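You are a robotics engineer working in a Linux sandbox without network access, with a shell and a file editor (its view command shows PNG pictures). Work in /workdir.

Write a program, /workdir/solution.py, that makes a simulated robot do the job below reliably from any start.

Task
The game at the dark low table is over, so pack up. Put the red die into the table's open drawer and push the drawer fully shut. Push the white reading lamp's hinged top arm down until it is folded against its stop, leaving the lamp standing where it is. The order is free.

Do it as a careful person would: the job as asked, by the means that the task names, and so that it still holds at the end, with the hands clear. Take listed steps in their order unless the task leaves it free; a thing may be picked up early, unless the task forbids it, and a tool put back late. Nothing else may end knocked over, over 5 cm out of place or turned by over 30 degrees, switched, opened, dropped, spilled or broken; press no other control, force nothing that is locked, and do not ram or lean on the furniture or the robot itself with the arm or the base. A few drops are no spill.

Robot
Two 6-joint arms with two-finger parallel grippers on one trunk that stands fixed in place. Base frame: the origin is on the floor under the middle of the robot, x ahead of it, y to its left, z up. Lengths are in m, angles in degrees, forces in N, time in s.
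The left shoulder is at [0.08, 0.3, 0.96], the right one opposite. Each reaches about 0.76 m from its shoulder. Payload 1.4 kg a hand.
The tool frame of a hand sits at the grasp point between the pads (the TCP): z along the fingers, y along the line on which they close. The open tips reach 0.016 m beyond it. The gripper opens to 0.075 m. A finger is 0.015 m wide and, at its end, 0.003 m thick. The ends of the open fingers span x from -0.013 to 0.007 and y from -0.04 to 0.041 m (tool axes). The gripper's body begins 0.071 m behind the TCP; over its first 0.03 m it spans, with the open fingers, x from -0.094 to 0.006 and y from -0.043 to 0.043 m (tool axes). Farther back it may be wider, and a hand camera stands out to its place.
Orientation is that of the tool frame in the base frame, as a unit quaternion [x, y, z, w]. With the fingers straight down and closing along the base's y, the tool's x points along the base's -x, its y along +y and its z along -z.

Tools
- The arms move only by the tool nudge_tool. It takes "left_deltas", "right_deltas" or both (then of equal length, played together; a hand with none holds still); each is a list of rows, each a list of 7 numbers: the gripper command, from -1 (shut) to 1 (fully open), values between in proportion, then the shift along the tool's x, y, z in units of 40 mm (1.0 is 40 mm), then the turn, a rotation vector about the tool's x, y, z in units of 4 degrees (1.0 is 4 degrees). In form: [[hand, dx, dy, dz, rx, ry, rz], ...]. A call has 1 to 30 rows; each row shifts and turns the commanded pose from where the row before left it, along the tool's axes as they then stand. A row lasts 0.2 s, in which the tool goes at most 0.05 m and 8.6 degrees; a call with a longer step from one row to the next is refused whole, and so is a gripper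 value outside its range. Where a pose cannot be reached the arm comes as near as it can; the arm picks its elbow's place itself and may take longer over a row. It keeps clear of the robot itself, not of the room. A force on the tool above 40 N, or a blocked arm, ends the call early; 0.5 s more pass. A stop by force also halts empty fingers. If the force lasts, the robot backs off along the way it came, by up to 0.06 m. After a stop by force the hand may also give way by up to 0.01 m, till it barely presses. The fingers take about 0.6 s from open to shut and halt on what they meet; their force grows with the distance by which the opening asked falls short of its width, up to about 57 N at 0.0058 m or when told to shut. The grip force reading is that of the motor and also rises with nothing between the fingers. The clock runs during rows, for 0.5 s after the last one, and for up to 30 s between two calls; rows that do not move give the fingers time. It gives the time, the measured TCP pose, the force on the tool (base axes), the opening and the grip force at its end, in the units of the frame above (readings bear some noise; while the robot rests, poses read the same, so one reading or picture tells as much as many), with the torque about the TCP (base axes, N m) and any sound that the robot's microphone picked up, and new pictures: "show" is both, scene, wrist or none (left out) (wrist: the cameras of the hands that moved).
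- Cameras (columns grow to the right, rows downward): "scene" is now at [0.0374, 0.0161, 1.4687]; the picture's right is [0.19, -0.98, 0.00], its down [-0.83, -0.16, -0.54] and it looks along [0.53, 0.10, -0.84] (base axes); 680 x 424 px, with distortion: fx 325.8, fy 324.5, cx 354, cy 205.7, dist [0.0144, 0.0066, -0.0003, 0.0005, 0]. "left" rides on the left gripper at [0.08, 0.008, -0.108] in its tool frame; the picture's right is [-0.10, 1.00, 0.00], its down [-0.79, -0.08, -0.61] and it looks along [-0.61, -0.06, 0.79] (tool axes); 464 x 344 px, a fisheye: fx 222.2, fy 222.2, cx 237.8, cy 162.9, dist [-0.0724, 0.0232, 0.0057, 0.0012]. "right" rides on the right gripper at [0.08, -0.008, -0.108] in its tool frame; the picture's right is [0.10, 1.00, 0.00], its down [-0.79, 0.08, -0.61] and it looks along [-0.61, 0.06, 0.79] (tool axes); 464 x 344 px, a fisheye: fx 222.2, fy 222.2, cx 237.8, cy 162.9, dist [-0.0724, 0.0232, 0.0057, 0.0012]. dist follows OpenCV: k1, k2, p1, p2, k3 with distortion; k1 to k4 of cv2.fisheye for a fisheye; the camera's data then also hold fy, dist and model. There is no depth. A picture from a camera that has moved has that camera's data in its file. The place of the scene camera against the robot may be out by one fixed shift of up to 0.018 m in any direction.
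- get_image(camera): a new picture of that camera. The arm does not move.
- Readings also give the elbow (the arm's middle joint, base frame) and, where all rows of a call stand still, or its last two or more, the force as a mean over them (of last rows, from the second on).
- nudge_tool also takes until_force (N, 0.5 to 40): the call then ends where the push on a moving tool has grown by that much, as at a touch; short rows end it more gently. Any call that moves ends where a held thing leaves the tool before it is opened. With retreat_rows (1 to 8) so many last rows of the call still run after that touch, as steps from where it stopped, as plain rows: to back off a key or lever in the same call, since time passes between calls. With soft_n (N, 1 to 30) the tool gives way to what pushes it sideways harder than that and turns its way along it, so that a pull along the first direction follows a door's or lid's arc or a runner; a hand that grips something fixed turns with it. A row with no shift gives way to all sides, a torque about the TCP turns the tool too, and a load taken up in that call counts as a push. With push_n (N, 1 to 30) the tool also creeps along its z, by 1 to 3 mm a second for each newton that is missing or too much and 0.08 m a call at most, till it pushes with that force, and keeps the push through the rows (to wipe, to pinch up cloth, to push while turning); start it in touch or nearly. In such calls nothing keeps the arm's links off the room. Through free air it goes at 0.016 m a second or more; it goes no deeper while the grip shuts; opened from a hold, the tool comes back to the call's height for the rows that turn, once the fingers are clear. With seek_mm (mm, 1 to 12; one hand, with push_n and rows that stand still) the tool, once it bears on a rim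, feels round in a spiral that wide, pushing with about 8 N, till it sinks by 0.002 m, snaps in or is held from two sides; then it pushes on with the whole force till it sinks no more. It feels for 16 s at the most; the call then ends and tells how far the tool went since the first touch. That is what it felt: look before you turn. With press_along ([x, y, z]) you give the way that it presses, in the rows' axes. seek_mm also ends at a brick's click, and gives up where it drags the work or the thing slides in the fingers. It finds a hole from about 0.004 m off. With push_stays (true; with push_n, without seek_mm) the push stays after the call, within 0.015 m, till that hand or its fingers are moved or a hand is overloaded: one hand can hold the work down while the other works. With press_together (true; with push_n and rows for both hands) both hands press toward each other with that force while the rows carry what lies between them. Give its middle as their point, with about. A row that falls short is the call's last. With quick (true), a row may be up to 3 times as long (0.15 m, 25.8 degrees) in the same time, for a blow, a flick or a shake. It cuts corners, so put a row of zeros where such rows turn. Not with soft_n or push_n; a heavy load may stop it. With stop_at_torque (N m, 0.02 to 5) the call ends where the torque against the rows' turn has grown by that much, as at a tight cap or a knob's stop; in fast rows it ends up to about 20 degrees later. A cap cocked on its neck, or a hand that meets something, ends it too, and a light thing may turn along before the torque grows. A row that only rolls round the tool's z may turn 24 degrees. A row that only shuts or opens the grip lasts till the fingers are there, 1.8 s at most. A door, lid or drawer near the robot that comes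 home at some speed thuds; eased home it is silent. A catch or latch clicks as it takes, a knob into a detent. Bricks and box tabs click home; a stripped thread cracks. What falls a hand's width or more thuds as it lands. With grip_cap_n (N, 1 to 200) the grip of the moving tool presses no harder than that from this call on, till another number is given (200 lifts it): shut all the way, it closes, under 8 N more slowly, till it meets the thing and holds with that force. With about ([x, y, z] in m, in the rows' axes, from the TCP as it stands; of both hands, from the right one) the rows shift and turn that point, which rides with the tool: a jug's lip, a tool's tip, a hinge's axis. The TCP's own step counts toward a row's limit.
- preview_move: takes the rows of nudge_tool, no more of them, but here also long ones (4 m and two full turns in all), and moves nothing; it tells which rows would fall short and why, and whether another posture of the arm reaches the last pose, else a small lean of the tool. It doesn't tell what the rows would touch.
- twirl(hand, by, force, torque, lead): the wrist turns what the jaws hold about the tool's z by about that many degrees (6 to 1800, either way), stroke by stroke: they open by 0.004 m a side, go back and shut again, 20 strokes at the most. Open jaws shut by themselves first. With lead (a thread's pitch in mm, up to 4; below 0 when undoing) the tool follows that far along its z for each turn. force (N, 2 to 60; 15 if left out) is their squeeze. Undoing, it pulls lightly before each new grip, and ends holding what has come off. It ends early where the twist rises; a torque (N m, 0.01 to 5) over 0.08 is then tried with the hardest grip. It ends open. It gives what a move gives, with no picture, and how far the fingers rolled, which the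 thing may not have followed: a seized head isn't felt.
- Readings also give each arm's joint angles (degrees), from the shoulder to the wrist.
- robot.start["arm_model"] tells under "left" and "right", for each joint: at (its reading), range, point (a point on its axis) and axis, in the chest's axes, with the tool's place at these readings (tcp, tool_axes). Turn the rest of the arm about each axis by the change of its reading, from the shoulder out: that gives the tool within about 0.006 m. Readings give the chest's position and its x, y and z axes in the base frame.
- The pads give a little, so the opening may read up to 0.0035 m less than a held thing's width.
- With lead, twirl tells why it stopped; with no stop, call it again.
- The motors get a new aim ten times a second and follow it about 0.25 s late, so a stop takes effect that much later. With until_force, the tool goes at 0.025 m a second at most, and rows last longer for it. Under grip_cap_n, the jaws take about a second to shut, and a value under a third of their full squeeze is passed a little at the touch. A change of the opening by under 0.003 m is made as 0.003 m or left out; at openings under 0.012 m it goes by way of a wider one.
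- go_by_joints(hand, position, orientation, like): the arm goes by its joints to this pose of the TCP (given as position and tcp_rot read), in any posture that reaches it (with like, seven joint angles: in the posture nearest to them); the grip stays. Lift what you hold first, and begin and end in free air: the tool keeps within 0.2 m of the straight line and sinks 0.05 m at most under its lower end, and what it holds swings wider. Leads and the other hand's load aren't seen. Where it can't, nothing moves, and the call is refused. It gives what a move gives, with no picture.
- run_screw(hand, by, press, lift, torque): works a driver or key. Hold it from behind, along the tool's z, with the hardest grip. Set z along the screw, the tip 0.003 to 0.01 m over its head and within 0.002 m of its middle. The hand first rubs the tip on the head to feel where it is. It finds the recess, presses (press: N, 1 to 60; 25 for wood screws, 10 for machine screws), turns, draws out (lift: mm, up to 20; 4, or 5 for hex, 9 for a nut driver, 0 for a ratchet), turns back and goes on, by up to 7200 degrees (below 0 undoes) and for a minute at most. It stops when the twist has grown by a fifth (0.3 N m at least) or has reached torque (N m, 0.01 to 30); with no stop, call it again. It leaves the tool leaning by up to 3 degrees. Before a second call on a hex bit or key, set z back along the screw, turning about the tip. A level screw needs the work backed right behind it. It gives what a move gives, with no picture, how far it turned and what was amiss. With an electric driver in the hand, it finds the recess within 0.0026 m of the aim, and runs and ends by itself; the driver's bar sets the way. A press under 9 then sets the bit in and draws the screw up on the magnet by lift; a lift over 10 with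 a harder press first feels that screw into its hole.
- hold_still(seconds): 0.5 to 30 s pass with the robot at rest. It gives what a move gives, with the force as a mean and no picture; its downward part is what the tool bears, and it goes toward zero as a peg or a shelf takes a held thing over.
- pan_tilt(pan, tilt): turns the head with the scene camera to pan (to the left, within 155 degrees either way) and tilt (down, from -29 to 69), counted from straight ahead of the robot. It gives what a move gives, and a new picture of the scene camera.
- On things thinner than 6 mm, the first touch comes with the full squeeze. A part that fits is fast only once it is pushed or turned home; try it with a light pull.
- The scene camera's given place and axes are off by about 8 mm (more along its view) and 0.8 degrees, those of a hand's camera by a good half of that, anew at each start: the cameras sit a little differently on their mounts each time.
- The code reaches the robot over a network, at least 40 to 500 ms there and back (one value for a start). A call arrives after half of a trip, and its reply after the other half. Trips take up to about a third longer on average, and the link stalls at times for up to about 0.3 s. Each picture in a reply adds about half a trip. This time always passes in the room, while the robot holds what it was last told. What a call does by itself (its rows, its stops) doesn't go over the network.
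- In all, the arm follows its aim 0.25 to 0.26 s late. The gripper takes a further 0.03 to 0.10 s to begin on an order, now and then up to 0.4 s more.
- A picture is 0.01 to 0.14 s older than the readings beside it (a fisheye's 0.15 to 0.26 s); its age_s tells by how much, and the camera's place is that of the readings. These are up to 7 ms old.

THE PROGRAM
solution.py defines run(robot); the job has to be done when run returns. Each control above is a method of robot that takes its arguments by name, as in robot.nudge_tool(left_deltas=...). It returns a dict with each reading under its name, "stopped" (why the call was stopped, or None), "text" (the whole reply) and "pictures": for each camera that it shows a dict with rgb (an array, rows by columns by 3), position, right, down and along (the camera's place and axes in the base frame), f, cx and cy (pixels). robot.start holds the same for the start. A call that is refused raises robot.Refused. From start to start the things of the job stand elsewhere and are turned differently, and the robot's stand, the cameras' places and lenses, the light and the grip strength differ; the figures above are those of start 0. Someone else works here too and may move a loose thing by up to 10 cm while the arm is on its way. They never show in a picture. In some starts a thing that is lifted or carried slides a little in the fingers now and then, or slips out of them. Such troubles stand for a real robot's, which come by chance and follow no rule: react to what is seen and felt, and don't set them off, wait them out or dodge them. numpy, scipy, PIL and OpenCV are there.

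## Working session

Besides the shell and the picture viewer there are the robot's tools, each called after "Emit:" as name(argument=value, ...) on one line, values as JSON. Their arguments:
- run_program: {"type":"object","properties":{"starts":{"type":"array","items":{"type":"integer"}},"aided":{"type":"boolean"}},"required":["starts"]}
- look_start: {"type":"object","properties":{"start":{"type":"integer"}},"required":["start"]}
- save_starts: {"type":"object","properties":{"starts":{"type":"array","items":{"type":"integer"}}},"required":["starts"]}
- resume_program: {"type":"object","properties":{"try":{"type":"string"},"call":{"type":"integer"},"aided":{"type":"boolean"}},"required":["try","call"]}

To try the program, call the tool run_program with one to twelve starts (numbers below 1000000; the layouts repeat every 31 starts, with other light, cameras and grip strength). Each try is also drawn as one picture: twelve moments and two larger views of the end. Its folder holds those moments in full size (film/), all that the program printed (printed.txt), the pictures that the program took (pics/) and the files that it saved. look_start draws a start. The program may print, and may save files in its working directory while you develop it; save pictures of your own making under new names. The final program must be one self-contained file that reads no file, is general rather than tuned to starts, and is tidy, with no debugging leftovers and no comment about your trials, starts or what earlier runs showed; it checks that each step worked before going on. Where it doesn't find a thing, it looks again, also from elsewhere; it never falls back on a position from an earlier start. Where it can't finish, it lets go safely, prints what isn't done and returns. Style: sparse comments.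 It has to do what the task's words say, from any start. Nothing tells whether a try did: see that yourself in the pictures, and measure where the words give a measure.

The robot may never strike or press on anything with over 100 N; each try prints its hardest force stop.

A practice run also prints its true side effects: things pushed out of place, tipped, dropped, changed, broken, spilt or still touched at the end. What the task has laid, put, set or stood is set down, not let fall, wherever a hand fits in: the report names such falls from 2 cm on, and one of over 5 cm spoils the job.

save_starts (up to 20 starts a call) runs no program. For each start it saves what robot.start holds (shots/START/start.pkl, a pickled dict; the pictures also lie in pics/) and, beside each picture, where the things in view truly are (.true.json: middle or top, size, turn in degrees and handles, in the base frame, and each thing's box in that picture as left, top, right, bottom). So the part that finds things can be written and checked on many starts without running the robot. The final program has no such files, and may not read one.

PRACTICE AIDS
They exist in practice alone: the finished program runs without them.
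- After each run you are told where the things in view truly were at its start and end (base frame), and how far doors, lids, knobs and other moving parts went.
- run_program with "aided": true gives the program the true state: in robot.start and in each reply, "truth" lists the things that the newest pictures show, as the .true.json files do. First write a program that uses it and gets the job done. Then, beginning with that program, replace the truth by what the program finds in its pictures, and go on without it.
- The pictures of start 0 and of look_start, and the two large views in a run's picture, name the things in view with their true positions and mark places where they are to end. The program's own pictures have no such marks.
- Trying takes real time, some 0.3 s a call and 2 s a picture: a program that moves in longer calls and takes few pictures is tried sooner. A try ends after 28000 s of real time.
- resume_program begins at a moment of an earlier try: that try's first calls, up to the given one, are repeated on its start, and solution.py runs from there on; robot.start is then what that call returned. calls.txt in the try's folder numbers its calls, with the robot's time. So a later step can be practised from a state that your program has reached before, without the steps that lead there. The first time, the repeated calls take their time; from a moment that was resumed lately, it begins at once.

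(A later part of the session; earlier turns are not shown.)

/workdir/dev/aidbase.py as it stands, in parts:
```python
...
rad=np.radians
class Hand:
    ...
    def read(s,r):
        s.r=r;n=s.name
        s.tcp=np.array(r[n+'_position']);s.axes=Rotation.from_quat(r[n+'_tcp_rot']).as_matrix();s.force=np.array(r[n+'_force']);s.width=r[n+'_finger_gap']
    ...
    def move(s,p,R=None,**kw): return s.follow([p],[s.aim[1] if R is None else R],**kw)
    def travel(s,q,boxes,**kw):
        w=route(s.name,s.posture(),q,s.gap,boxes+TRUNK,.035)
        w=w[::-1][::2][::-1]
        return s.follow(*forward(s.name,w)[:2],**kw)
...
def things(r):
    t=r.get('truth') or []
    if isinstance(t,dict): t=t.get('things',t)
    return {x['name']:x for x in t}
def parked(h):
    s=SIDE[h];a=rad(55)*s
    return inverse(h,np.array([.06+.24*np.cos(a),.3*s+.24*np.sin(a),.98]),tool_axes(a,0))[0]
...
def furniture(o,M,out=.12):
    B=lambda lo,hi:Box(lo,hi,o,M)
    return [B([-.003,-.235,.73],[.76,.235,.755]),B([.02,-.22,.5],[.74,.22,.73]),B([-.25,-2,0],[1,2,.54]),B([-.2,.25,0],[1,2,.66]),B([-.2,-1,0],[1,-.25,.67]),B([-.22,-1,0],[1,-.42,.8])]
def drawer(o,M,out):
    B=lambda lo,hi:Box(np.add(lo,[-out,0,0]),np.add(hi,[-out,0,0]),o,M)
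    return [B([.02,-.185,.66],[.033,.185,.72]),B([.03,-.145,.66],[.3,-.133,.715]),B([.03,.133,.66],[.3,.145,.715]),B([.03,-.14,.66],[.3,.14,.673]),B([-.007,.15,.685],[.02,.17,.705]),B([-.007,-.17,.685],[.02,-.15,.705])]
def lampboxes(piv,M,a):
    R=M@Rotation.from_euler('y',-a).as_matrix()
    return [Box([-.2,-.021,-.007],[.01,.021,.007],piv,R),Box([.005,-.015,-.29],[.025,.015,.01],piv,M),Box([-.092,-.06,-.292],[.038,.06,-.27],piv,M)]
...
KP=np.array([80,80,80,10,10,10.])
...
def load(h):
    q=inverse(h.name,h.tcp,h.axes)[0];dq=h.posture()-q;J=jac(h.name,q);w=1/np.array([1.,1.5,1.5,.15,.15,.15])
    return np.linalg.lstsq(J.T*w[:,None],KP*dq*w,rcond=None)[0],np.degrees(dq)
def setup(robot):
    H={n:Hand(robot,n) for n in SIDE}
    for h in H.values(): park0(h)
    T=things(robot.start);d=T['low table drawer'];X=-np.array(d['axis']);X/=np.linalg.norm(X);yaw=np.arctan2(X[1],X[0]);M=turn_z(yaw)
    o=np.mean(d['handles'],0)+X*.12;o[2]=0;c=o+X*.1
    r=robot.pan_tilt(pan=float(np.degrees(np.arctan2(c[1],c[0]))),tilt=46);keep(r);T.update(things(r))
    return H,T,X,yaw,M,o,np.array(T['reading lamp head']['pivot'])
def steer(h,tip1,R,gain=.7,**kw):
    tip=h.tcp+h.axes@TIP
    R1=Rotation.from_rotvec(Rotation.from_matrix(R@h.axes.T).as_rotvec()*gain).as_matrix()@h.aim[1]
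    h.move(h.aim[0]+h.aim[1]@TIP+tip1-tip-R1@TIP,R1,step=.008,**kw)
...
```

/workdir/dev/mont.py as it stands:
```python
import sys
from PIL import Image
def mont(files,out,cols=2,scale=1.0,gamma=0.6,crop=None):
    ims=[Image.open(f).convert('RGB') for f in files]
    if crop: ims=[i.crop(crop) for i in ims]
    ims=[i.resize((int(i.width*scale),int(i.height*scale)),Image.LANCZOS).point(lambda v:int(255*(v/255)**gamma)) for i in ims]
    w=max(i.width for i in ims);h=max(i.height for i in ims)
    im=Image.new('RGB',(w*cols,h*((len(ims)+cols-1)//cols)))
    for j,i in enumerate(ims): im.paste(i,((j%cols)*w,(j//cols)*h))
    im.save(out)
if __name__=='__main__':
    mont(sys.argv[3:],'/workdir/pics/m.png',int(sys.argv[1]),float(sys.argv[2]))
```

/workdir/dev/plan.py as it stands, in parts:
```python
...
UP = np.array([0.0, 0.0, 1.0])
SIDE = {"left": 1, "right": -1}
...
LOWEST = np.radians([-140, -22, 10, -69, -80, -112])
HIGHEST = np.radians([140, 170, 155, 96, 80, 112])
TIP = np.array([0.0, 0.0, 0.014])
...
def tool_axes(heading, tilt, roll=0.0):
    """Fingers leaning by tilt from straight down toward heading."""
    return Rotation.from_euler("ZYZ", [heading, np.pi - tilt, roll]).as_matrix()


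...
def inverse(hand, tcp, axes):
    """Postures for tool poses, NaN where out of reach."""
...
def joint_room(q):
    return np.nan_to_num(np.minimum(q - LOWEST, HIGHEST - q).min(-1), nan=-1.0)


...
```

```bash
cd /workdir/dev; sed -i 's/HIGHEST = np.radians(\[140, 170, 155, 96, 80, 112\])/HIGHEST = np.radians([140, 170, 155, 96, 80, 112])/' plan.py; cat > aid3.py <<'E'
def run(robot):
    H,T,X,yaw,M,o,piv=setup(robot);room=furniture(o,M)
    P=piv-X*.10+UP*.008;best=[]
    for n in SIDE:
        az=np.arctan2(P[1]-.3*SIDE[n],P[0]-.06)
        for tilt in range(10,90,5):
            R=tool_axes(az,rad(tilt))
            if joint_room(inverse(n,P+np.outer([.04,-.08],UP)-R@TIP,R)).min()>.05: best.append((tilt,n,R))
    tilt,n,R=min(best,key=lambda x:x[0]);h=H[n];h.gap=0
    h.travel(inverse(n,P+UP*.04-R@TIP,R)[0],room+drawer(o,M,.12)+lampboxes(piv,M,0))
    h.move(P+UP*.003-R@TIP);log=[]
    for k in range(16):
        tip=h.tcp+h.axes@TIP;steer(h,np.r_[P[:2],tip[2]-.008],R,show='scene')
        t=things(h.r);a=t['reading lamp head']['now'];sh=np.array(t['reading lamp head']['pivot'])-piv;F,dq=load(h)
        log.append('%.1f/%.1f/%.0f:%.1f'%(-F[2],KP[3]*rad(dq[3]),h.force[2],a))
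        if a<-6 or np.linalg.norm(sh)>.01 or h.r['stopped']: break
    print('tilt',tilt,'  '.join(log[-6:]),(sh*1000).round())
    h.move(h.tcp+UP*.02,h.axes)
E
cat plan.py aidbase.py aid3.py > ../solution.py
```

```text
(no output)
```

Emit:
run_program(starts=[8,39,83,15,26,27], aided=true)

```text
start 8: the program ran to its end; ended at 29 s after 20 calls; force stops 0; side effects: none; picture: runs/009_start8/film.png
truly, at the start (base frame, m): dice middle [0.585, -0.058, 0.763], turned -155.0 degrees; low table drawer middle [0.497, -0.152, 0.683], slid to 0.12 (shut 0.0, open 0.22); reading lamp head middle [0.569, -0.252, 1.047], turned to -0.0 degrees (shut -86.0, open 0.0); reading lamp key middle [0.592, -0.219, 0.776], slid to -0.0 (shut 0.0, open 0.001); coaster middle [0.48, -0.092, 0.676], turned -90.0 degrees; reading lamp middle [0.628, -0.252, 0.905], turned -90.0 degrees
truly, at the end (base frame, m): dice middle [0.585, -0.058, 0.763], turned -155.0 degrees; inside of the low table drawer top [0.53, -0.152, 0.673], turned -90.0 degrees; low table drawer middle [0.497, -0.152, 0.683], slid to 0.12 (shut 0.0, open 0.22); reading lamp head middle [0.571, -0.252, 1.031], turned to -10.5 degrees (shut -86.0, open 0.0); reading lamp middle [0.629, -0.252, 0.905], turned -90.0 degrees; reading lamp key middle [0.593, -0.219, 0.776], slid to -0.0 (shut 0.0, open 0.001); coaster middle [0.48, -0.092, 0.676], turned -90.0 degrees
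truly, parts that move: low table drawer slides from 0 (shut) to 220 (open) mm: 120 at the start, 120 to 120 on the way, 120 at the end; reading lamp head turns from -86 (shut) to 0 (open) degrees: -0 at the start, -10.5 to -0 on the way, -10.5 at the end; reading lamp key slides from 0 (shut) to 1 (open) mm: -0 at the start, -0 to -0 on the way, -0 at the end
tilt 40 10.5/0.2/12:-0.2  12.0/0.2/9:-0.3  13.2/0.4/10:-0.7  14.6/0.5/18:-0.8  15.2/0.5/15:-4.2  14.7/0.6/15:-10.4 [0. 0. 0.]

start 39: the program ran to its end; ended at 28 s after 19 calls; force stops 0; side effects: none; picture: runs/009_start39/film.png
truly, at the start (base frame, m): dice middle [0.585, -0.058, 0.763], turned -155.0 degrees; low table drawer middle [0.497, -0.152, 0.683], slid to 0.12 (shut 0.0, open 0.22); reading lamp head middle [0.569, -0.252, 1.047], turned to -0.0 degrees (shut -86.0, open 0.0); reading lamp key middle [0.592, -0.219, 0.776], slid to -0.0 (shut 0.0, open 0.001); coaster middle [0.48, -0.092, 0.676], turned -90.0 degrees; reading lamp middle [0.628, -0.252, 0.905], turned -90.0 degrees
truly, at the end (base frame, m): dice middle [0.585, -0.058, 0.763], turned -155.0 degrees; inside of the low table drawer top [0.53, -0.152, 0.673], turned -90.0 degrees; low table drawer middle [0.497, -0.152, 0.683], slid to 0.12 (shut 0.0, open 0.22); reading lamp head middle [0.57, -0.252, 1.037], turned to -6.5 degrees (shut -86.0, open 0.0); reading lamp middle [0.629, -0.252, 0.905], turned -90.0 degrees; reading lamp key middle [0.593, -0.219, 0.776], slid to -0.0 (shut 0.0, open 0.001); coaster middle [0.48, -0.092, 0.676], turned -90.0 degrees
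truly, parts that move: low table drawer slides from 0 (shut) to 220 (open) mm: 120 at the start, 120 to 120 on the way, 120 at the end; reading lamp head turns from -86 (shut) to 0 (open) degrees: -0 at the start, -6.5 to -0 on the way, -6.5 at the end; reading lamp key slides from 0 (shut) to 1 (open) mm: -0 at the start, -0 to -0 on the way, -0 at the end
tilt 40 8.3/0.3/8:-0.2  10.0/0.3/13:-0.3  11.7/0.4/12:-0.3  13.4/0.4/12:-0.3  15.0/0.4/13:-0.5  14.7/0.4/15:-6.4 [0. 0. 0.]

start 83: the program ran to its end; ended at 21 s after 14 calls; force stops 0; side effects: none; picture: runs/009_start83/film.png
truly, at the start (base frame, m): dice middle [0.558, -0.07, 0.763], turned -38.0 degrees; inside of the low table drawer top [0.479, -0.129, 0.673], turned -135.0 degrees; low table drawer middle [0.456, -0.105, 0.683], slid to 0.12 (shut 0.0, open 0.22); reading lamp head middle [0.436, -0.227, 1.047], turned to -0.0 degrees (shut -86.0, open 0.0); reading lamp middle [0.478, -0.269, 0.905], turned -135.0 degrees; reading lamp key middle [0.476, -0.221, 0.776], slid to -0.0 (shut 0.0, open 0.001); coaster middle [0.486, -0.051, 0.676], turned -135.0 degrees; low table middle [0.705, -0.354, 0.632], turned -135.0 degrees; bolster middle [0.464, -0.59, 0.582]
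truly, at the end (base frame, m): dice middle [0.558, -0.07, 0.763], turned -38.0 degrees; inside of the low table drawer top [0.479, -0.129, 0.673], turned -135.0 degrees; low table drawer middle [0.456, -0.105, 0.683], slid to 0.12 (shut 0.0, open 0.22); reading lamp head middle [0.437, -0.228, 1.036], turned to -7.7 degrees (shut -86.0, open 0.0); reading lamp middle [0.478, -0.269, 0.905], turned -135.0 degrees; reading lamp key middle [0.476, -0.221, 0.776], slid to -0.0 (shut 0.0, open 0.001); coaster middle [0.486, -0.051, 0.676], turned -135.0 degrees
truly, parts that move: low table drawer slides from 0 (shut) to 220 (open) mm: 120 at the start, 120 to 120 on the way, 120 at the end; reading lamp head turns from -86 (shut) to 0 (open) degrees: -0 at the start, -7.7 to -0 on the way, -7.7 at the end; reading lamp key slides from 0 (shut) to 1 (open) mm: -0 at the start, -0 to -0 on the way, -0 at the end
tilt 30 0.5/-0.0/4:-0.1  3.1/-0.0/5:-0.1  5.6/0.0/5:-0.1  7.8/0.0/10:-0.8  8.9/0.1/9:-3.3  9.1/0.1/9:-7.6 [0. 0. 0.]

start 15: the program ran to its end; ended at 22 s after 15 calls; force stops 0; side effects: none; picture: runs/009_start15/film.png
truly, at the start (base frame, m): dice middle [0.597, -0.229, 0.763], turned 130.0 degrees; inside of the low table drawer top [0.479, -0.199, 0.673], turned -135.0 degrees; low table drawer middle [0.456, -0.176, 0.683], slid to 0.12 (shut 0.0, open 0.22); reading lamp head middle [0.436, -0.298, 1.047], turned to -0.0 degrees (shut -86.0, open 0.0); reading lamp middle [0.478, -0.34, 0.905], turned -135.0 degrees; bolster middle [0.464, -0.661, 0.582]; reading lamp key middle [0.476, -0.291, 0.776], slid to -0.0 (shut 0.0, open 0.001)
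truly, at the end (base frame, m): dice middle [0.597, -0.229, 0.763], turned 130.0 degrees; inside of the low table drawer top [0.479, -0.199, 0.673], turned -135.0 degrees; low table drawer middle [0.456, -0.176, 0.683], slid to 0.12 (shut 0.0, open 0.22); reading lamp head middle [0.437, -0.298, 1.034], turned to -8.7 degrees (shut -86.0, open 0.0); reading lamp middle [0.478, -0.34, 0.905], turned -135.0 degrees; reading lamp key middle [0.476, -0.291, 0.776], slid to -0.0 (shut 0.0, open 0.001); coaster middle [0.486, -0.122, 0.676], turned -135.0 degrees
truly, parts that move: low table drawer slides from 0 (shut) to 220 (open) mm: 120 at the start, 120 to 120 on the way, 120 at the end; reading lamp head turns from -86 (shut) to 0 (open) degrees: -0 at the start, -8.7 to -0 on the way, -8.7 at the end; reading lamp key slides from 0 (shut) to 1 (open) mm: -0 at the start, -0 to -0 on the way, -0 at the end
tilt 30 4.3/0.1/7:-0.2  7.0/0.1/7:-0.2  9.7/0.1/9:-0.2  12.2/0.1/14:-0.7  13.2/0.2/12:-3.7  13.3/0.2/12:-8.2 [0. 0. 0.]

start 26: the program ran to its end; ended at 22 s after 15 calls; force stops 0; side effects: none; picture: runs/009_start26/film.png
truly, at the start (base frame, m): dice middle [0.585, -0.056, 0.763], turned -54.0 degrees; low table drawer middle [0.447, -0.202, 0.683], slid to 0.12 (shut 0.0, open 0.22); reading lamp head middle [0.519, -0.302, 1.047], turned to -0.0 degrees (shut -86.0, open 0.0); reading lamp key middle [0.542, -0.269, 0.776], slid to -0.0 (shut 0.0, open 0.001); coaster middle [0.43, -0.142, 0.676], turned -90.0 degrees; reading lamp middle [0.578, -0.302, 0.905], turned -90.0 degrees; low table middle [0.798, -0.202, 0.632], turned -90.0 degrees
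truly, at the end (base frame, m): dice middle [0.585, -0.056, 0.763], turned -54.0 degrees; inside of the low table drawer top [0.48, -0.202, 0.673], turned -90.0 degrees; low table drawer middle [0.447, -0.202, 0.683], slid to 0.12 (shut 0.0, open 0.22); reading lamp head middle [0.52, -0.302, 1.034], turned to -8.7 degrees (shut -86.0, open 0.0); reading lamp middle [0.579, -0.302, 0.905], turned -90.0 degrees; reading lamp key middle [0.543, -0.269, 0.776], slid to -0.0 (shut 0.0, open 0.001); coaster middle [0.43, -0.142, 0.676], turned -90.0 degrees
truly, parts that move: low table drawer slides from 0 (shut) to 220 (open) mm: 120 at the start, 120 to 120 on the way, 120 at the end; reading lamp head turns from -86 (shut) to 0 (open) degrees: -0 at the start, -8.7 to -0 on the way, -8.7 at the end; reading lamp key slides from 0 (shut) to 1 (open) mm: -0 at the start, -0 to -0 on the way, -0 at the end
tilt 35 4.1/-0.1/8:-0.6  6.1/-0.0/4:-0.6  8.2/-0.0/4:-0.6  10.2/-0.0/8:-0.7  11.2/-0.1/10:-3.3  10.8/0.0/9:-8.6 [0. 0. 0.]

start 27: the program ran to its end; ended at 23 s after 14 calls; force stops 0; side effects: none; picture: runs/009_start27/film.png
truly, at the start (base frame, m): dice middle [0.634, -0.332, 0.763], turned 124.0 degrees; inside of the low table drawer top [0.55, -0.27, 0.673], turned -135.0 degrees; low table drawer middle [0.527, -0.247, 0.683], slid to 0.12 (shut 0.0, open 0.22); reading lamp head middle [0.507, -0.368, 1.047], turned to -0.0 degrees (shut -86.0, open 0.0); reading lamp middle [0.549, -0.41, 0.905], turned -135.0 degrees; reading lamp key middle [0.547, -0.362, 0.776], slid to -0.0 (shut 0.0, open 0.001)
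truly, at the end (base frame, m): dice middle [0.634, -0.332, 0.763], turned 124.0 degrees; inside of the low table drawer top [0.55, -0.27, 0.673], turned -135.0 degrees; low table drawer middle [0.527, -0.247, 0.683], slid to 0.12 (shut 0.0, open 0.22); reading lamp head middle [0.508, -0.369, 1.036], turned to -7.3 degrees (shut -86.0, open 0.0); reading lamp middle [0.549, -0.41, 0.905], turned -135.0 degrees; reading lamp key middle [0.547, -0.362, 0.776], slid to -0.0 (shut 0.0, open 0.001); coaster middle [0.557, -0.192, 0.676], turned -135.0 degrees
truly, parts that move: low table drawer slides from 0 (shut) to 220 (open) mm: 120 at the start, 120 to 120 on the way, 120 at the end; reading lamp head turns from -86 (shut) to 0 (open) degrees: -0 at the start, -7.3 to -0 on the way, -7.3 at the end; reading lamp key slides from 0 (shut) to 1 (open) mm: -0 at the start, -0 to -0 on the way, -0 at the end
tilt 35 1.6/0.1/6:-0.5  3.5/0.1/2:-0.5  5.3/0.2/2:-0.6  7.5/0.2/9:-0.6  8.4/0.3/6:-2.8  8.8/0.2/7:-6.6 [0. 0. 0.]
```

```bash
cd /workdir/dev
cat > aid4.py <<'E'
def run(robot):
    H,T,X,yaw,M,o,piv=setup(robot);room=furniture(o,M);n='right';h=H[n];a=0
    for tilt,gap in [(75,0),(75,.02),(60,0),(60,.02),(45,0)]:
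        h.gap=gap
        al=rad(-a);P=piv+.175*(-X*np.cos(al)-UP*np.sin(al))+.008*UP;R=tool_axes(yaw,rad(tilt))
        if tilt==75 and not gap: h.travel(inverse(n,P+UP*.03-R@TIP,R)[0],room+drawer(o,M,.12)+lampboxes(piv,M,0))
        h.move(P+UP*.02-R@TIP,R);h.move(P+UP*.004-R@TIP);a0=a;log=[]
        for k in range(12):
            tip=h.tcp+h.axes@TIP;steer(h,np.r_[P[:2],tip[2]-.008],R,show='scene')
            t=things(h.r);a=t['reading lamp head']['now'];sh=M.T@(np.array(t['reading lamp head']['pivot'])-piv);F,dq=load(h);F=M.T@F
            log.append('F%.1f,%.1f x%.0f p%.0f a%.1f'%(F[0],F[2],1000*X@(h.tcp+h.axes@TIP-P),sh[0]*1000,a))
            if a<a0-2 or np.linalg.norm(sh)>.012 or h.r['stopped']: break
        print('tilt',tilt,gap,' | '.join(log[-5:]))
        h.move(h.tcp+UP*.02,h.axes,step=.015)
E
cat plan.py aidbase.py aid4.py > ../solution.py
```

```text
(no output)
```

Emit:
run_program(starts=[8], aided=true)

```text
start 8: the program ran to its end; ended at 68 s after 53 calls; force stops 0; side effects: none; picture: runs/010_start8/film.png
truly, at the start (base frame, m): dice middle [0.585, -0.058, 0.763], turned -155.0 degrees; low table drawer middle [0.497, -0.152, 0.683], slid to 0.12 (shut 0.0, open 0.22); reading lamp head middle [0.569, -0.252, 1.047], turned to -0.0 degrees (shut -86.0, open 0.0); reading lamp key middle [0.592, -0.219, 0.776], slid to -0.0 (shut 0.0, open 0.001); coaster middle [0.48, -0.092, 0.676], turned -90.0 degrees; reading lamp middle [0.628, -0.252, 0.905], turned -90.0 degrees
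truly, at the end (base frame, m): dice middle [0.585, -0.058, 0.763], turned -155.0 degrees; inside of the low table drawer top [0.53, -0.152, 0.673], turned -90.0 degrees; low table drawer middle [0.497, -0.152, 0.683], slid to 0.12 (shut 0.0, open 0.22); reading lamp head middle [0.569, -0.252, 1.046], turned to -0.8 degrees (shut -86.0, open 0.0); reading lamp middle [0.629, -0.252, 0.905], turned -90.0 degrees; reading lamp key middle [0.593, -0.219, 0.776], slid to -0.0 (shut 0.0, open 0.001); coaster middle [0.48, -0.092, 0.676], turned -90.0 degrees
truly, parts that move: low table drawer slides from 0 (shut) to 220 (open) mm: 120 at the start, 120 to 120 on the way, 120 at the end; reading lamp head turns from -86 (shut) to 0 (open) degrees: -0 at the start, -0.8 to -0 on the way, -0.8 at the end; reading lamp key slides from 0 (shut) to 1 (open) mm: -0 at the start, -0 to -0 on the way, -0 at the end
tilt 75 0 F1.9,-2.3 x3 p-1 a-0.0 | F1.1,-2.9 x3 p-1 a-0.0 | F0.3,-3.6 x3 p-1 a-0.1 | F-0.0,-4.0 x3 p-11 a-0.1 | F0.9,-4.4 x1 p-33 a-0.1
tilt 75 0.02 F2.0,-1.7 x2 p0 a-0.2 | F2.3,-2.4 x2 p0 a-0.2 | F1.1,-3.1 x3 p0 a-0.2 | F1.1,-4.0 x3 p0 a-0.2 | F1.2,-4.3 x2 p-18 a-0.3
tilt 60 0 F1.5,-1.4 x3 p0 a-0.3 | F0.3,-1.7 x5 p0 a-0.3 | F-1.2,-1.9 x6 p0 a-0.3 | F-0.9,-3.1 x3 p-1 a-0.4 | F0.5,-4.4 x-0 p-18 a-0.4
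tilt 60 0.02 F1.3,-1.3 x3 p0 a-0.4 | F-0.4,-1.4 x6 p0 a-0.5 | F-1.1,-2.1 x5 p0 a-0.5 | F-0.8,-3.3 x3 p-1 a-0.5 | F0.8,-4.5 x-0 p-19 a-0.5
tilt 45 0 F1.0,-0.5 x-1 p0 a-0.6 | F-0.2,-1.0 x7 p0 a-0.6 | F-0.4,-2.0 x5 p0 a-0.6 | F-0.4,-3.3 x5 p-1 a-0.7 | F-0.2,-4.2 x1 p-15 a-0.7
```

```bash
cd /workdir/runs/; python3 - <<'E'
import pickle,glob,numpy as np
from scipy.spatial.transform import Rotation as Ro
for d in ['009_start8','010_start8']:
  for f in sorted(glob.glob(d+'/k*.pkl'))[1:(20 if d[2]=='9' else 10)]:
    r=pickle.load(open(f,'rb'))
    if 't' not in r: continue
    R=Ro.from_quat(r['right_tcp_rot']).as_matrix();T={x['name']:x for x in r['truth']}
    print(f[-8:-4],(np.array(r['right_position'])+R@[0,0,.014]).round(4),r['right_joint angles'][1],r['right_joint angles'][3:5],r['right_force'],r['right_torque'],T['reading lamp head']['pivot'],T['reading lamp head']['now'])
E
cd 010_start8; ls film; python3 /workdir/dev/mont.py 3 2 film/$(ls film | sed -n 4p) >/dev/null; python3 - <<'E'
import sys;sys.path.insert(0,'/workdir/dev')
from mont import mont
import glob
f=sorted(glob.glob('pics/*scene.png'));g=sorted(glob.glob('../009_start8/pics/*scene.png'))
mont([f[4],f[8],f[-1],g[-2]],'/workdir/pics/m.png',4,3,.6,(370,80,480,280))
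E
```

```text
k002 [ 0.5553 -0.2523  1.0525] 23.0 [64.4, 52.0] [5.7, -0.7, 4.5] [0.08, 0.06, -0.01] [0.654, -0.252, 1.047] -0.1
k003 [ 0.5553 -0.2521  1.0518] 21.8 [66.7, 49.8] [-4.2, -1.0, -1.2] [0.03, -0.03, 0.02] [0.655, -0.252, 1.047] -0.1
k004 [ 0.5553 -0.2521  1.0515] 21.8 [66.8, 49.8] [0.8, -0.3, 5.4] [0.05, 0.0, 0.0] [0.655, -0.252, 1.047] -0.1
k005 [ 0.5556 -0.2521  1.0512] 21.9 [66.8, 49.8] [-3.1, -1.5, 4.7] [0.03, -0.12, 0.0] [0.655, -0.252, 1.047] -0.2
k006 [ 0.5555 -0.2519  1.0508] 21.9 [66.8, 49.8] [-9.2, -1.5, 2.8] [0.0, -0.14, -0.08] [0.655, -0.252, 1.047] -0.2
k007 [ 0.5555 -0.2524  1.0506] 22.0 [66.8, 49.8] [-5.0, -0.7, 8.3] [0.02, -0.06, 0.0] [0.655, -0.252, 1.047] -0.2
k008 [ 0.5564 -0.2526  1.0505] 22.0 [66.8, 49.6] [-3.2, 0.0, 12.3] [0.04, 0.02, 0.04] [0.655, -0.252, 1.047] -0.2
k009 [ 0.558  -0.2521  1.0509] 22.3 [66.4, 49.6] [-10.1, -1.3, 9.0] [0.04, -0.08, 0.03] [0.657, -0.252, 1.047] -0.3
k010 [ 0.5596 -0.2521  1.0502] 22.2 [66.9, 48.7] [-8.8, -0.8, 10.4] [-0.03, -0.15, -0.05] [0.658, -0.252, 1.047] -0.7
k011 [ 0.5593 -0.2521  1.0495] 22.1 [67.3, 48.5] [-4.4, -0.7, 17.7] [0.01, -0.01, -0.06] [0.658, -0.252, 1.047] -0.8
k012 [ 0.5558 -0.2514  1.0418] 22.3 [67.9, 49.0] [-7.7, -1.3, 14.8] [-0.05, -0.12, -0.05] [0.655, -0.252, 1.047] -4.2
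k013 [ 0.5565 -0.2516  1.0308] 22.6 [69.7, 47.6] [-4.2, -1.0, 15.4] [0.04, -0.02, 0.03] [0.655, -0.252, 1.047] -10.4
k002 [ 0.4791 -0.2523  1.0538] -17.2 [132.4, -10.1] [-0.5, -0.1, 3.4] [0.01, 0.08, -0.01] [0.655, -0.252, 1.047] -0.0
k003 [ 0.4812 -0.252   1.0504] -16.7 [133.4, -12.3] [-0.5, -0.1, 2.5] [0.05, 0.07, -0.01] [0.654, -0.252, 1.047] -0.0
k004 [ 0.4827 -0.252   1.05  ] -16.5 [134.5, -14.5] [-0.9, -0.5, 3.5] [0.06, 0.07, 0.0] [0.654, -0.252, 1.047] -0.0
k005 [ 0.4828 -0.2516  1.0497] -16.5 [134.8, -15.1] [-1.1, -0.6, 3.8] [0.0, 0.03, 0.0] [0.654, -0.252, 1.047] -0.0
k006 [ 0.483  -0.2519  1.0492] -16.5 [135.0, -15.6] [-0.1, 0.1, 4.0] [0.0, -0.01, 0.01] [0.654, -0.252, 1.047] -0.0
k007 [ 0.4832 -0.2518  1.0488] -16.4 [135.2, -15.8] [0.6, -0.1, 3.7] [-0.02, 0.02, 0.04] [0.654, -0.252, 1.047] -0.1
k008 [ 0.4825 -0.2517  1.0454] -16.2 [135.2, -15.4] [0.6, -0.5, 5.0] [-0.04, -0.07, 0.03] [0.644, -0.252, 1.05] -0.1
k009 [ 0.4812 -0.2523  1.0397] -16.0 [135.6, -15.2] [-1.0, -1.2, 4.4] [-0.06, -0.07, 0.01] [0.622, -0.252, 1.054] -0.1
k010 [ 0.4794 -0.2516  1.0539] -17.2 [132.4, -10.2] [-0.1, 0.4, 2.1] [0.03, 0.08, 0.0] [0.655, -0.252, 1.047] -0.2
00_0s.png
01_14s.png
02_20s.png
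03_23s.png
04_30s.png
05_34s.png
06_42s.png
07_45s.png
08_52s.png
09_56s.png
10_64s.png
11_68s.png
```

View /workdir/pics/m.png

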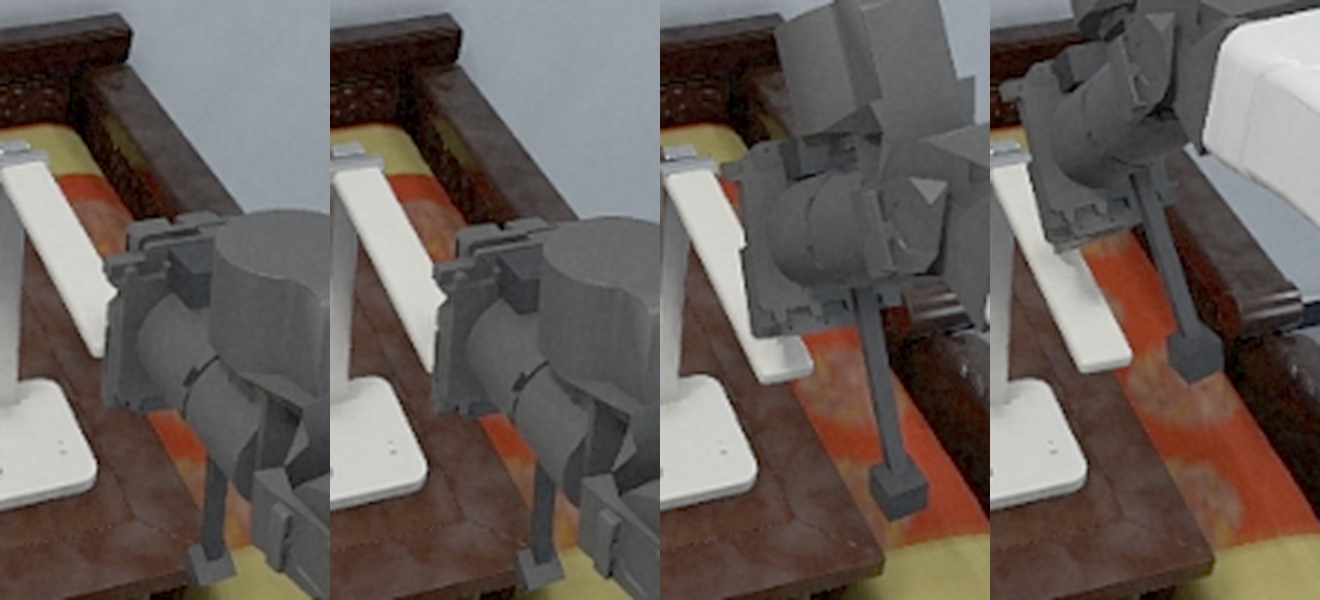

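```bash
cd /workdir/dev; cat > aid5.py <<'E'
def run(robot):
    H,T,X,yaw,M,o,piv=setup(robot);room=furniture(o,M);n='right';h=H[n];h.gap=0;first=True
    for tilt,rho,roll in [(30,.075,0),(30,.13,0),(45,.075,0),(60,.075,0),(75,.075,0)]:
        P=piv-rho*X+.008*UP;R=tool_axes(rad(-5),rad(tilt),rad(roll))
        if first: h.travel(inverse(n,P+UP*.02-R@TIP,R)[0],room+drawer(o,M,.12)+lampboxes(piv,M,0));first=False
        h.move(P+UP*.015-R@TIP,R);h.move(P+UP*.002-R@TIP);log=[]
        for k in range(8):
            tip=h.tcp+h.axes@TIP;steer(h,np.r_[P[:2],tip[2]-.008],R)
            if load(h)[0][2]<-4.5: break
        for d in (0,-.005,-.005,-.005,.008,.008,.006,.006,.006):
            h.move(h.aim[0]+X*d,show='scene')
            t=things(h.r);a=t['reading lamp head']['now'];sh=M.T@(np.array(t['reading lamp head']['pivot'])-piv);F,dq=load(h);F=M.T@F
            log.append('F%.0f,%.0f x%.0f p%.0f'%(F[0],F[2],1000*X@(h.tcp+h.axes@TIP-P),sh[0]*1000))
        print('tilt',tilt,rho,' | '.join(log),a)
        h.move(h.tcp+UP*.015,h.axes,step=.015)
    h.travel(parked(n),room+drawer(o,M,.12)+lampboxes(piv,M,0))
    h.gap=.075;R=tool_axes(yaw+rad(15),rad(80));P=piv+X*.015-UP*.14
    h.travel(inverse(n,P-X*.1,R)[0],room+drawer(o,M,.12)+lampboxes(piv,M,0))
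    def weigh():
        for d in (.03,-.01):
            h.move(h.aim[0]+UP*d,step=.005,show='scene');r=robot.hold_still(seconds=1);h.read(r);print('  weigh',d,h.force,r['right_torque'],load(h)[0].round(1),things(r).get('reading lamp',{}).get('centre'))
    weigh();h.move(P-X*.1);h.move(P-X*.005,step=.01,show='both');h.gap=0;h.move(h.aim[0]);h.move(h.aim[0],tag='grip');h.move(h.aim[0]+UP*.06,step=.01);weigh()
E
cat plan.py aidbase.py aid5.py > ../solution.py
```

```text
(no output)
```

Emit:
run_program(starts=[15], aided=true)

```text
start 15: the program ran to its end; ended at 117 s after 100 calls; force stops 0; side effects: lamp is still touched; lamp head is still touched; picture: runs/011_start15/film.png
truly, at the start (base frame, m): dice middle [0.597, -0.229, 0.763], turned 130.0 degrees; inside of the low table drawer top [0.479, -0.199, 0.673], turned -135.0 degrees; low table drawer middle [0.456, -0.176, 0.683], slid to 0.12 (shut 0.0, open 0.22); reading lamp head middle [0.436, -0.298, 1.047], turned to -0.0 degrees (shut -86.0, open 0.0); reading lamp middle [0.478, -0.34, 0.905], turned -135.0 degrees; bolster middle [0.464, -0.661, 0.582]; reading lamp key middle [0.476, -0.291, 0.776], slid to -0.0 (shut 0.0, open 0.001)
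truly, at the end (base frame, m): dice middle [0.597, -0.229, 0.763], turned 130.0 degrees; inside of the low table drawer top [0.479, -0.199, 0.673], turned -135.0 degrees; low table drawer middle [0.456, -0.176, 0.683], slid to 0.12 (shut 0.0, open 0.22); reading lamp head middle [0.441, -0.289, 1.09], turned to -2.2 degrees (shut -86.0, open 0.0); reading lamp middle [0.462, -0.335, 0.948], turned -140.0 degrees; reading lamp key middle [0.449, -0.286, 0.819], slid to -0.0 (shut 0.0, open 0.001); low table middle [0.705, -0.425, 0.632], turned -135.0 degrees; coaster middle [0.486, -0.122, 0.676], turned -135.0 degrees
truly, parts that move: low table drawer slides from 0 (shut) to 220 (open) mm: 120 at the start, 120 to 120 on the way, 120 at the end; reading lamp head turns from -86 (shut) to 0 (open) degrees: -0 at the start, -2.2 to -0 on the way, -2.2 at the end; reading lamp key slides from 0 (shut) to 1 (open) mm: -0 at the start, -0 to -0 on the way, -0 at the end
tilt 30 0.075 F3,-5 x-2 p0 | F2,-5 x-3 p0 | F1,-4 x-3 p0 | F0,-4 x-3 p0 | F1,-5 x-2 p0 | F2,-5 x-1 p0 | F2,-5 x5 p0 | F3,-5 x8 p1 | F2,-5 x17 p0 -0.9
tilt 30 0.13 F2,-5 x-0 p0 | F1,-4 x-1 p0 | F0,-4 x-1 p0 | F-0,-3 x-6 p-4 | F0,-4 x-1 p-1 | F1,-5 x0 p-1 | F2,-5 x3 p-1 | F3,-5 x6 p-1 | F3,-5 x10 p-1 -1.7
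tilt 45 0.075 F1,-5 x4 p-1 | F-0,-4 x2 p-1 | F-0,-4 x-4 p-1 | F-0,-4 x-8 p-1 | F0,-5 x-4 p-1 | F-0,-5 x5 p-1 | F-0,-5 x12 p-1 | F-0,-5 x17 p-1 | F0,-5 x23 p-1 -1.9
tilt 60 0.075 F0,-5 x2 p-1 | F-0,-4 x-2 p-1 | F-0,-4 x-8 p-1 | F-0,-4 x-13 p-1 | F0,-5 x-7 p-1 | F0,-5 x1 p-1 | F1,-5 x7 p-1 | F1,-5 x13 p-1 | F1,-5 x20 p-1 -2.0
tilt 75 0.075 F0,-5 x1 p-1 | F-0,-4 x-3 p-1 | F0,-4 x-9 p-1 | F-0,-4 x-14 p-1 | F3,-6 x-8 p-1 | F3,-5 x1 p-1 | F3,-6 x7 p-1 | F3,-6 x13 p-1 | F2,-5 x20 p-1 -2.2
  weigh 0.03 [ 0.3 -0.4 -3.7] [-0.05, -0.23, -0.02] [-1.4  0.8  1.5] [0.474, -0.339, 0.905]
  weigh -0.01 [-1.  -1.8  2.5] [0.0, 0.08, -0.02] [-0.2  0.2  1.4] [0.474, -0.339, 0.905]
grip right t 108.9 lag [-0.9 -1.6  3.2] [-0.3 -0.5 -0.1] F [-1.8  0.8  2.8] gap 0.027  []
  weigh 0.03 [ 1.8 -1.7 -7.4] [-0.23, 0.07, -0.33] [-2.1  1.6  5.1] [0.46, -0.335, 0.946]
  weigh -0.01 [ 1.3  0.  -2.6] [-0.23, 0.19, -0.33] [ 0.8 -0.   4. ] [0.462, -0.335, 0.948]
```

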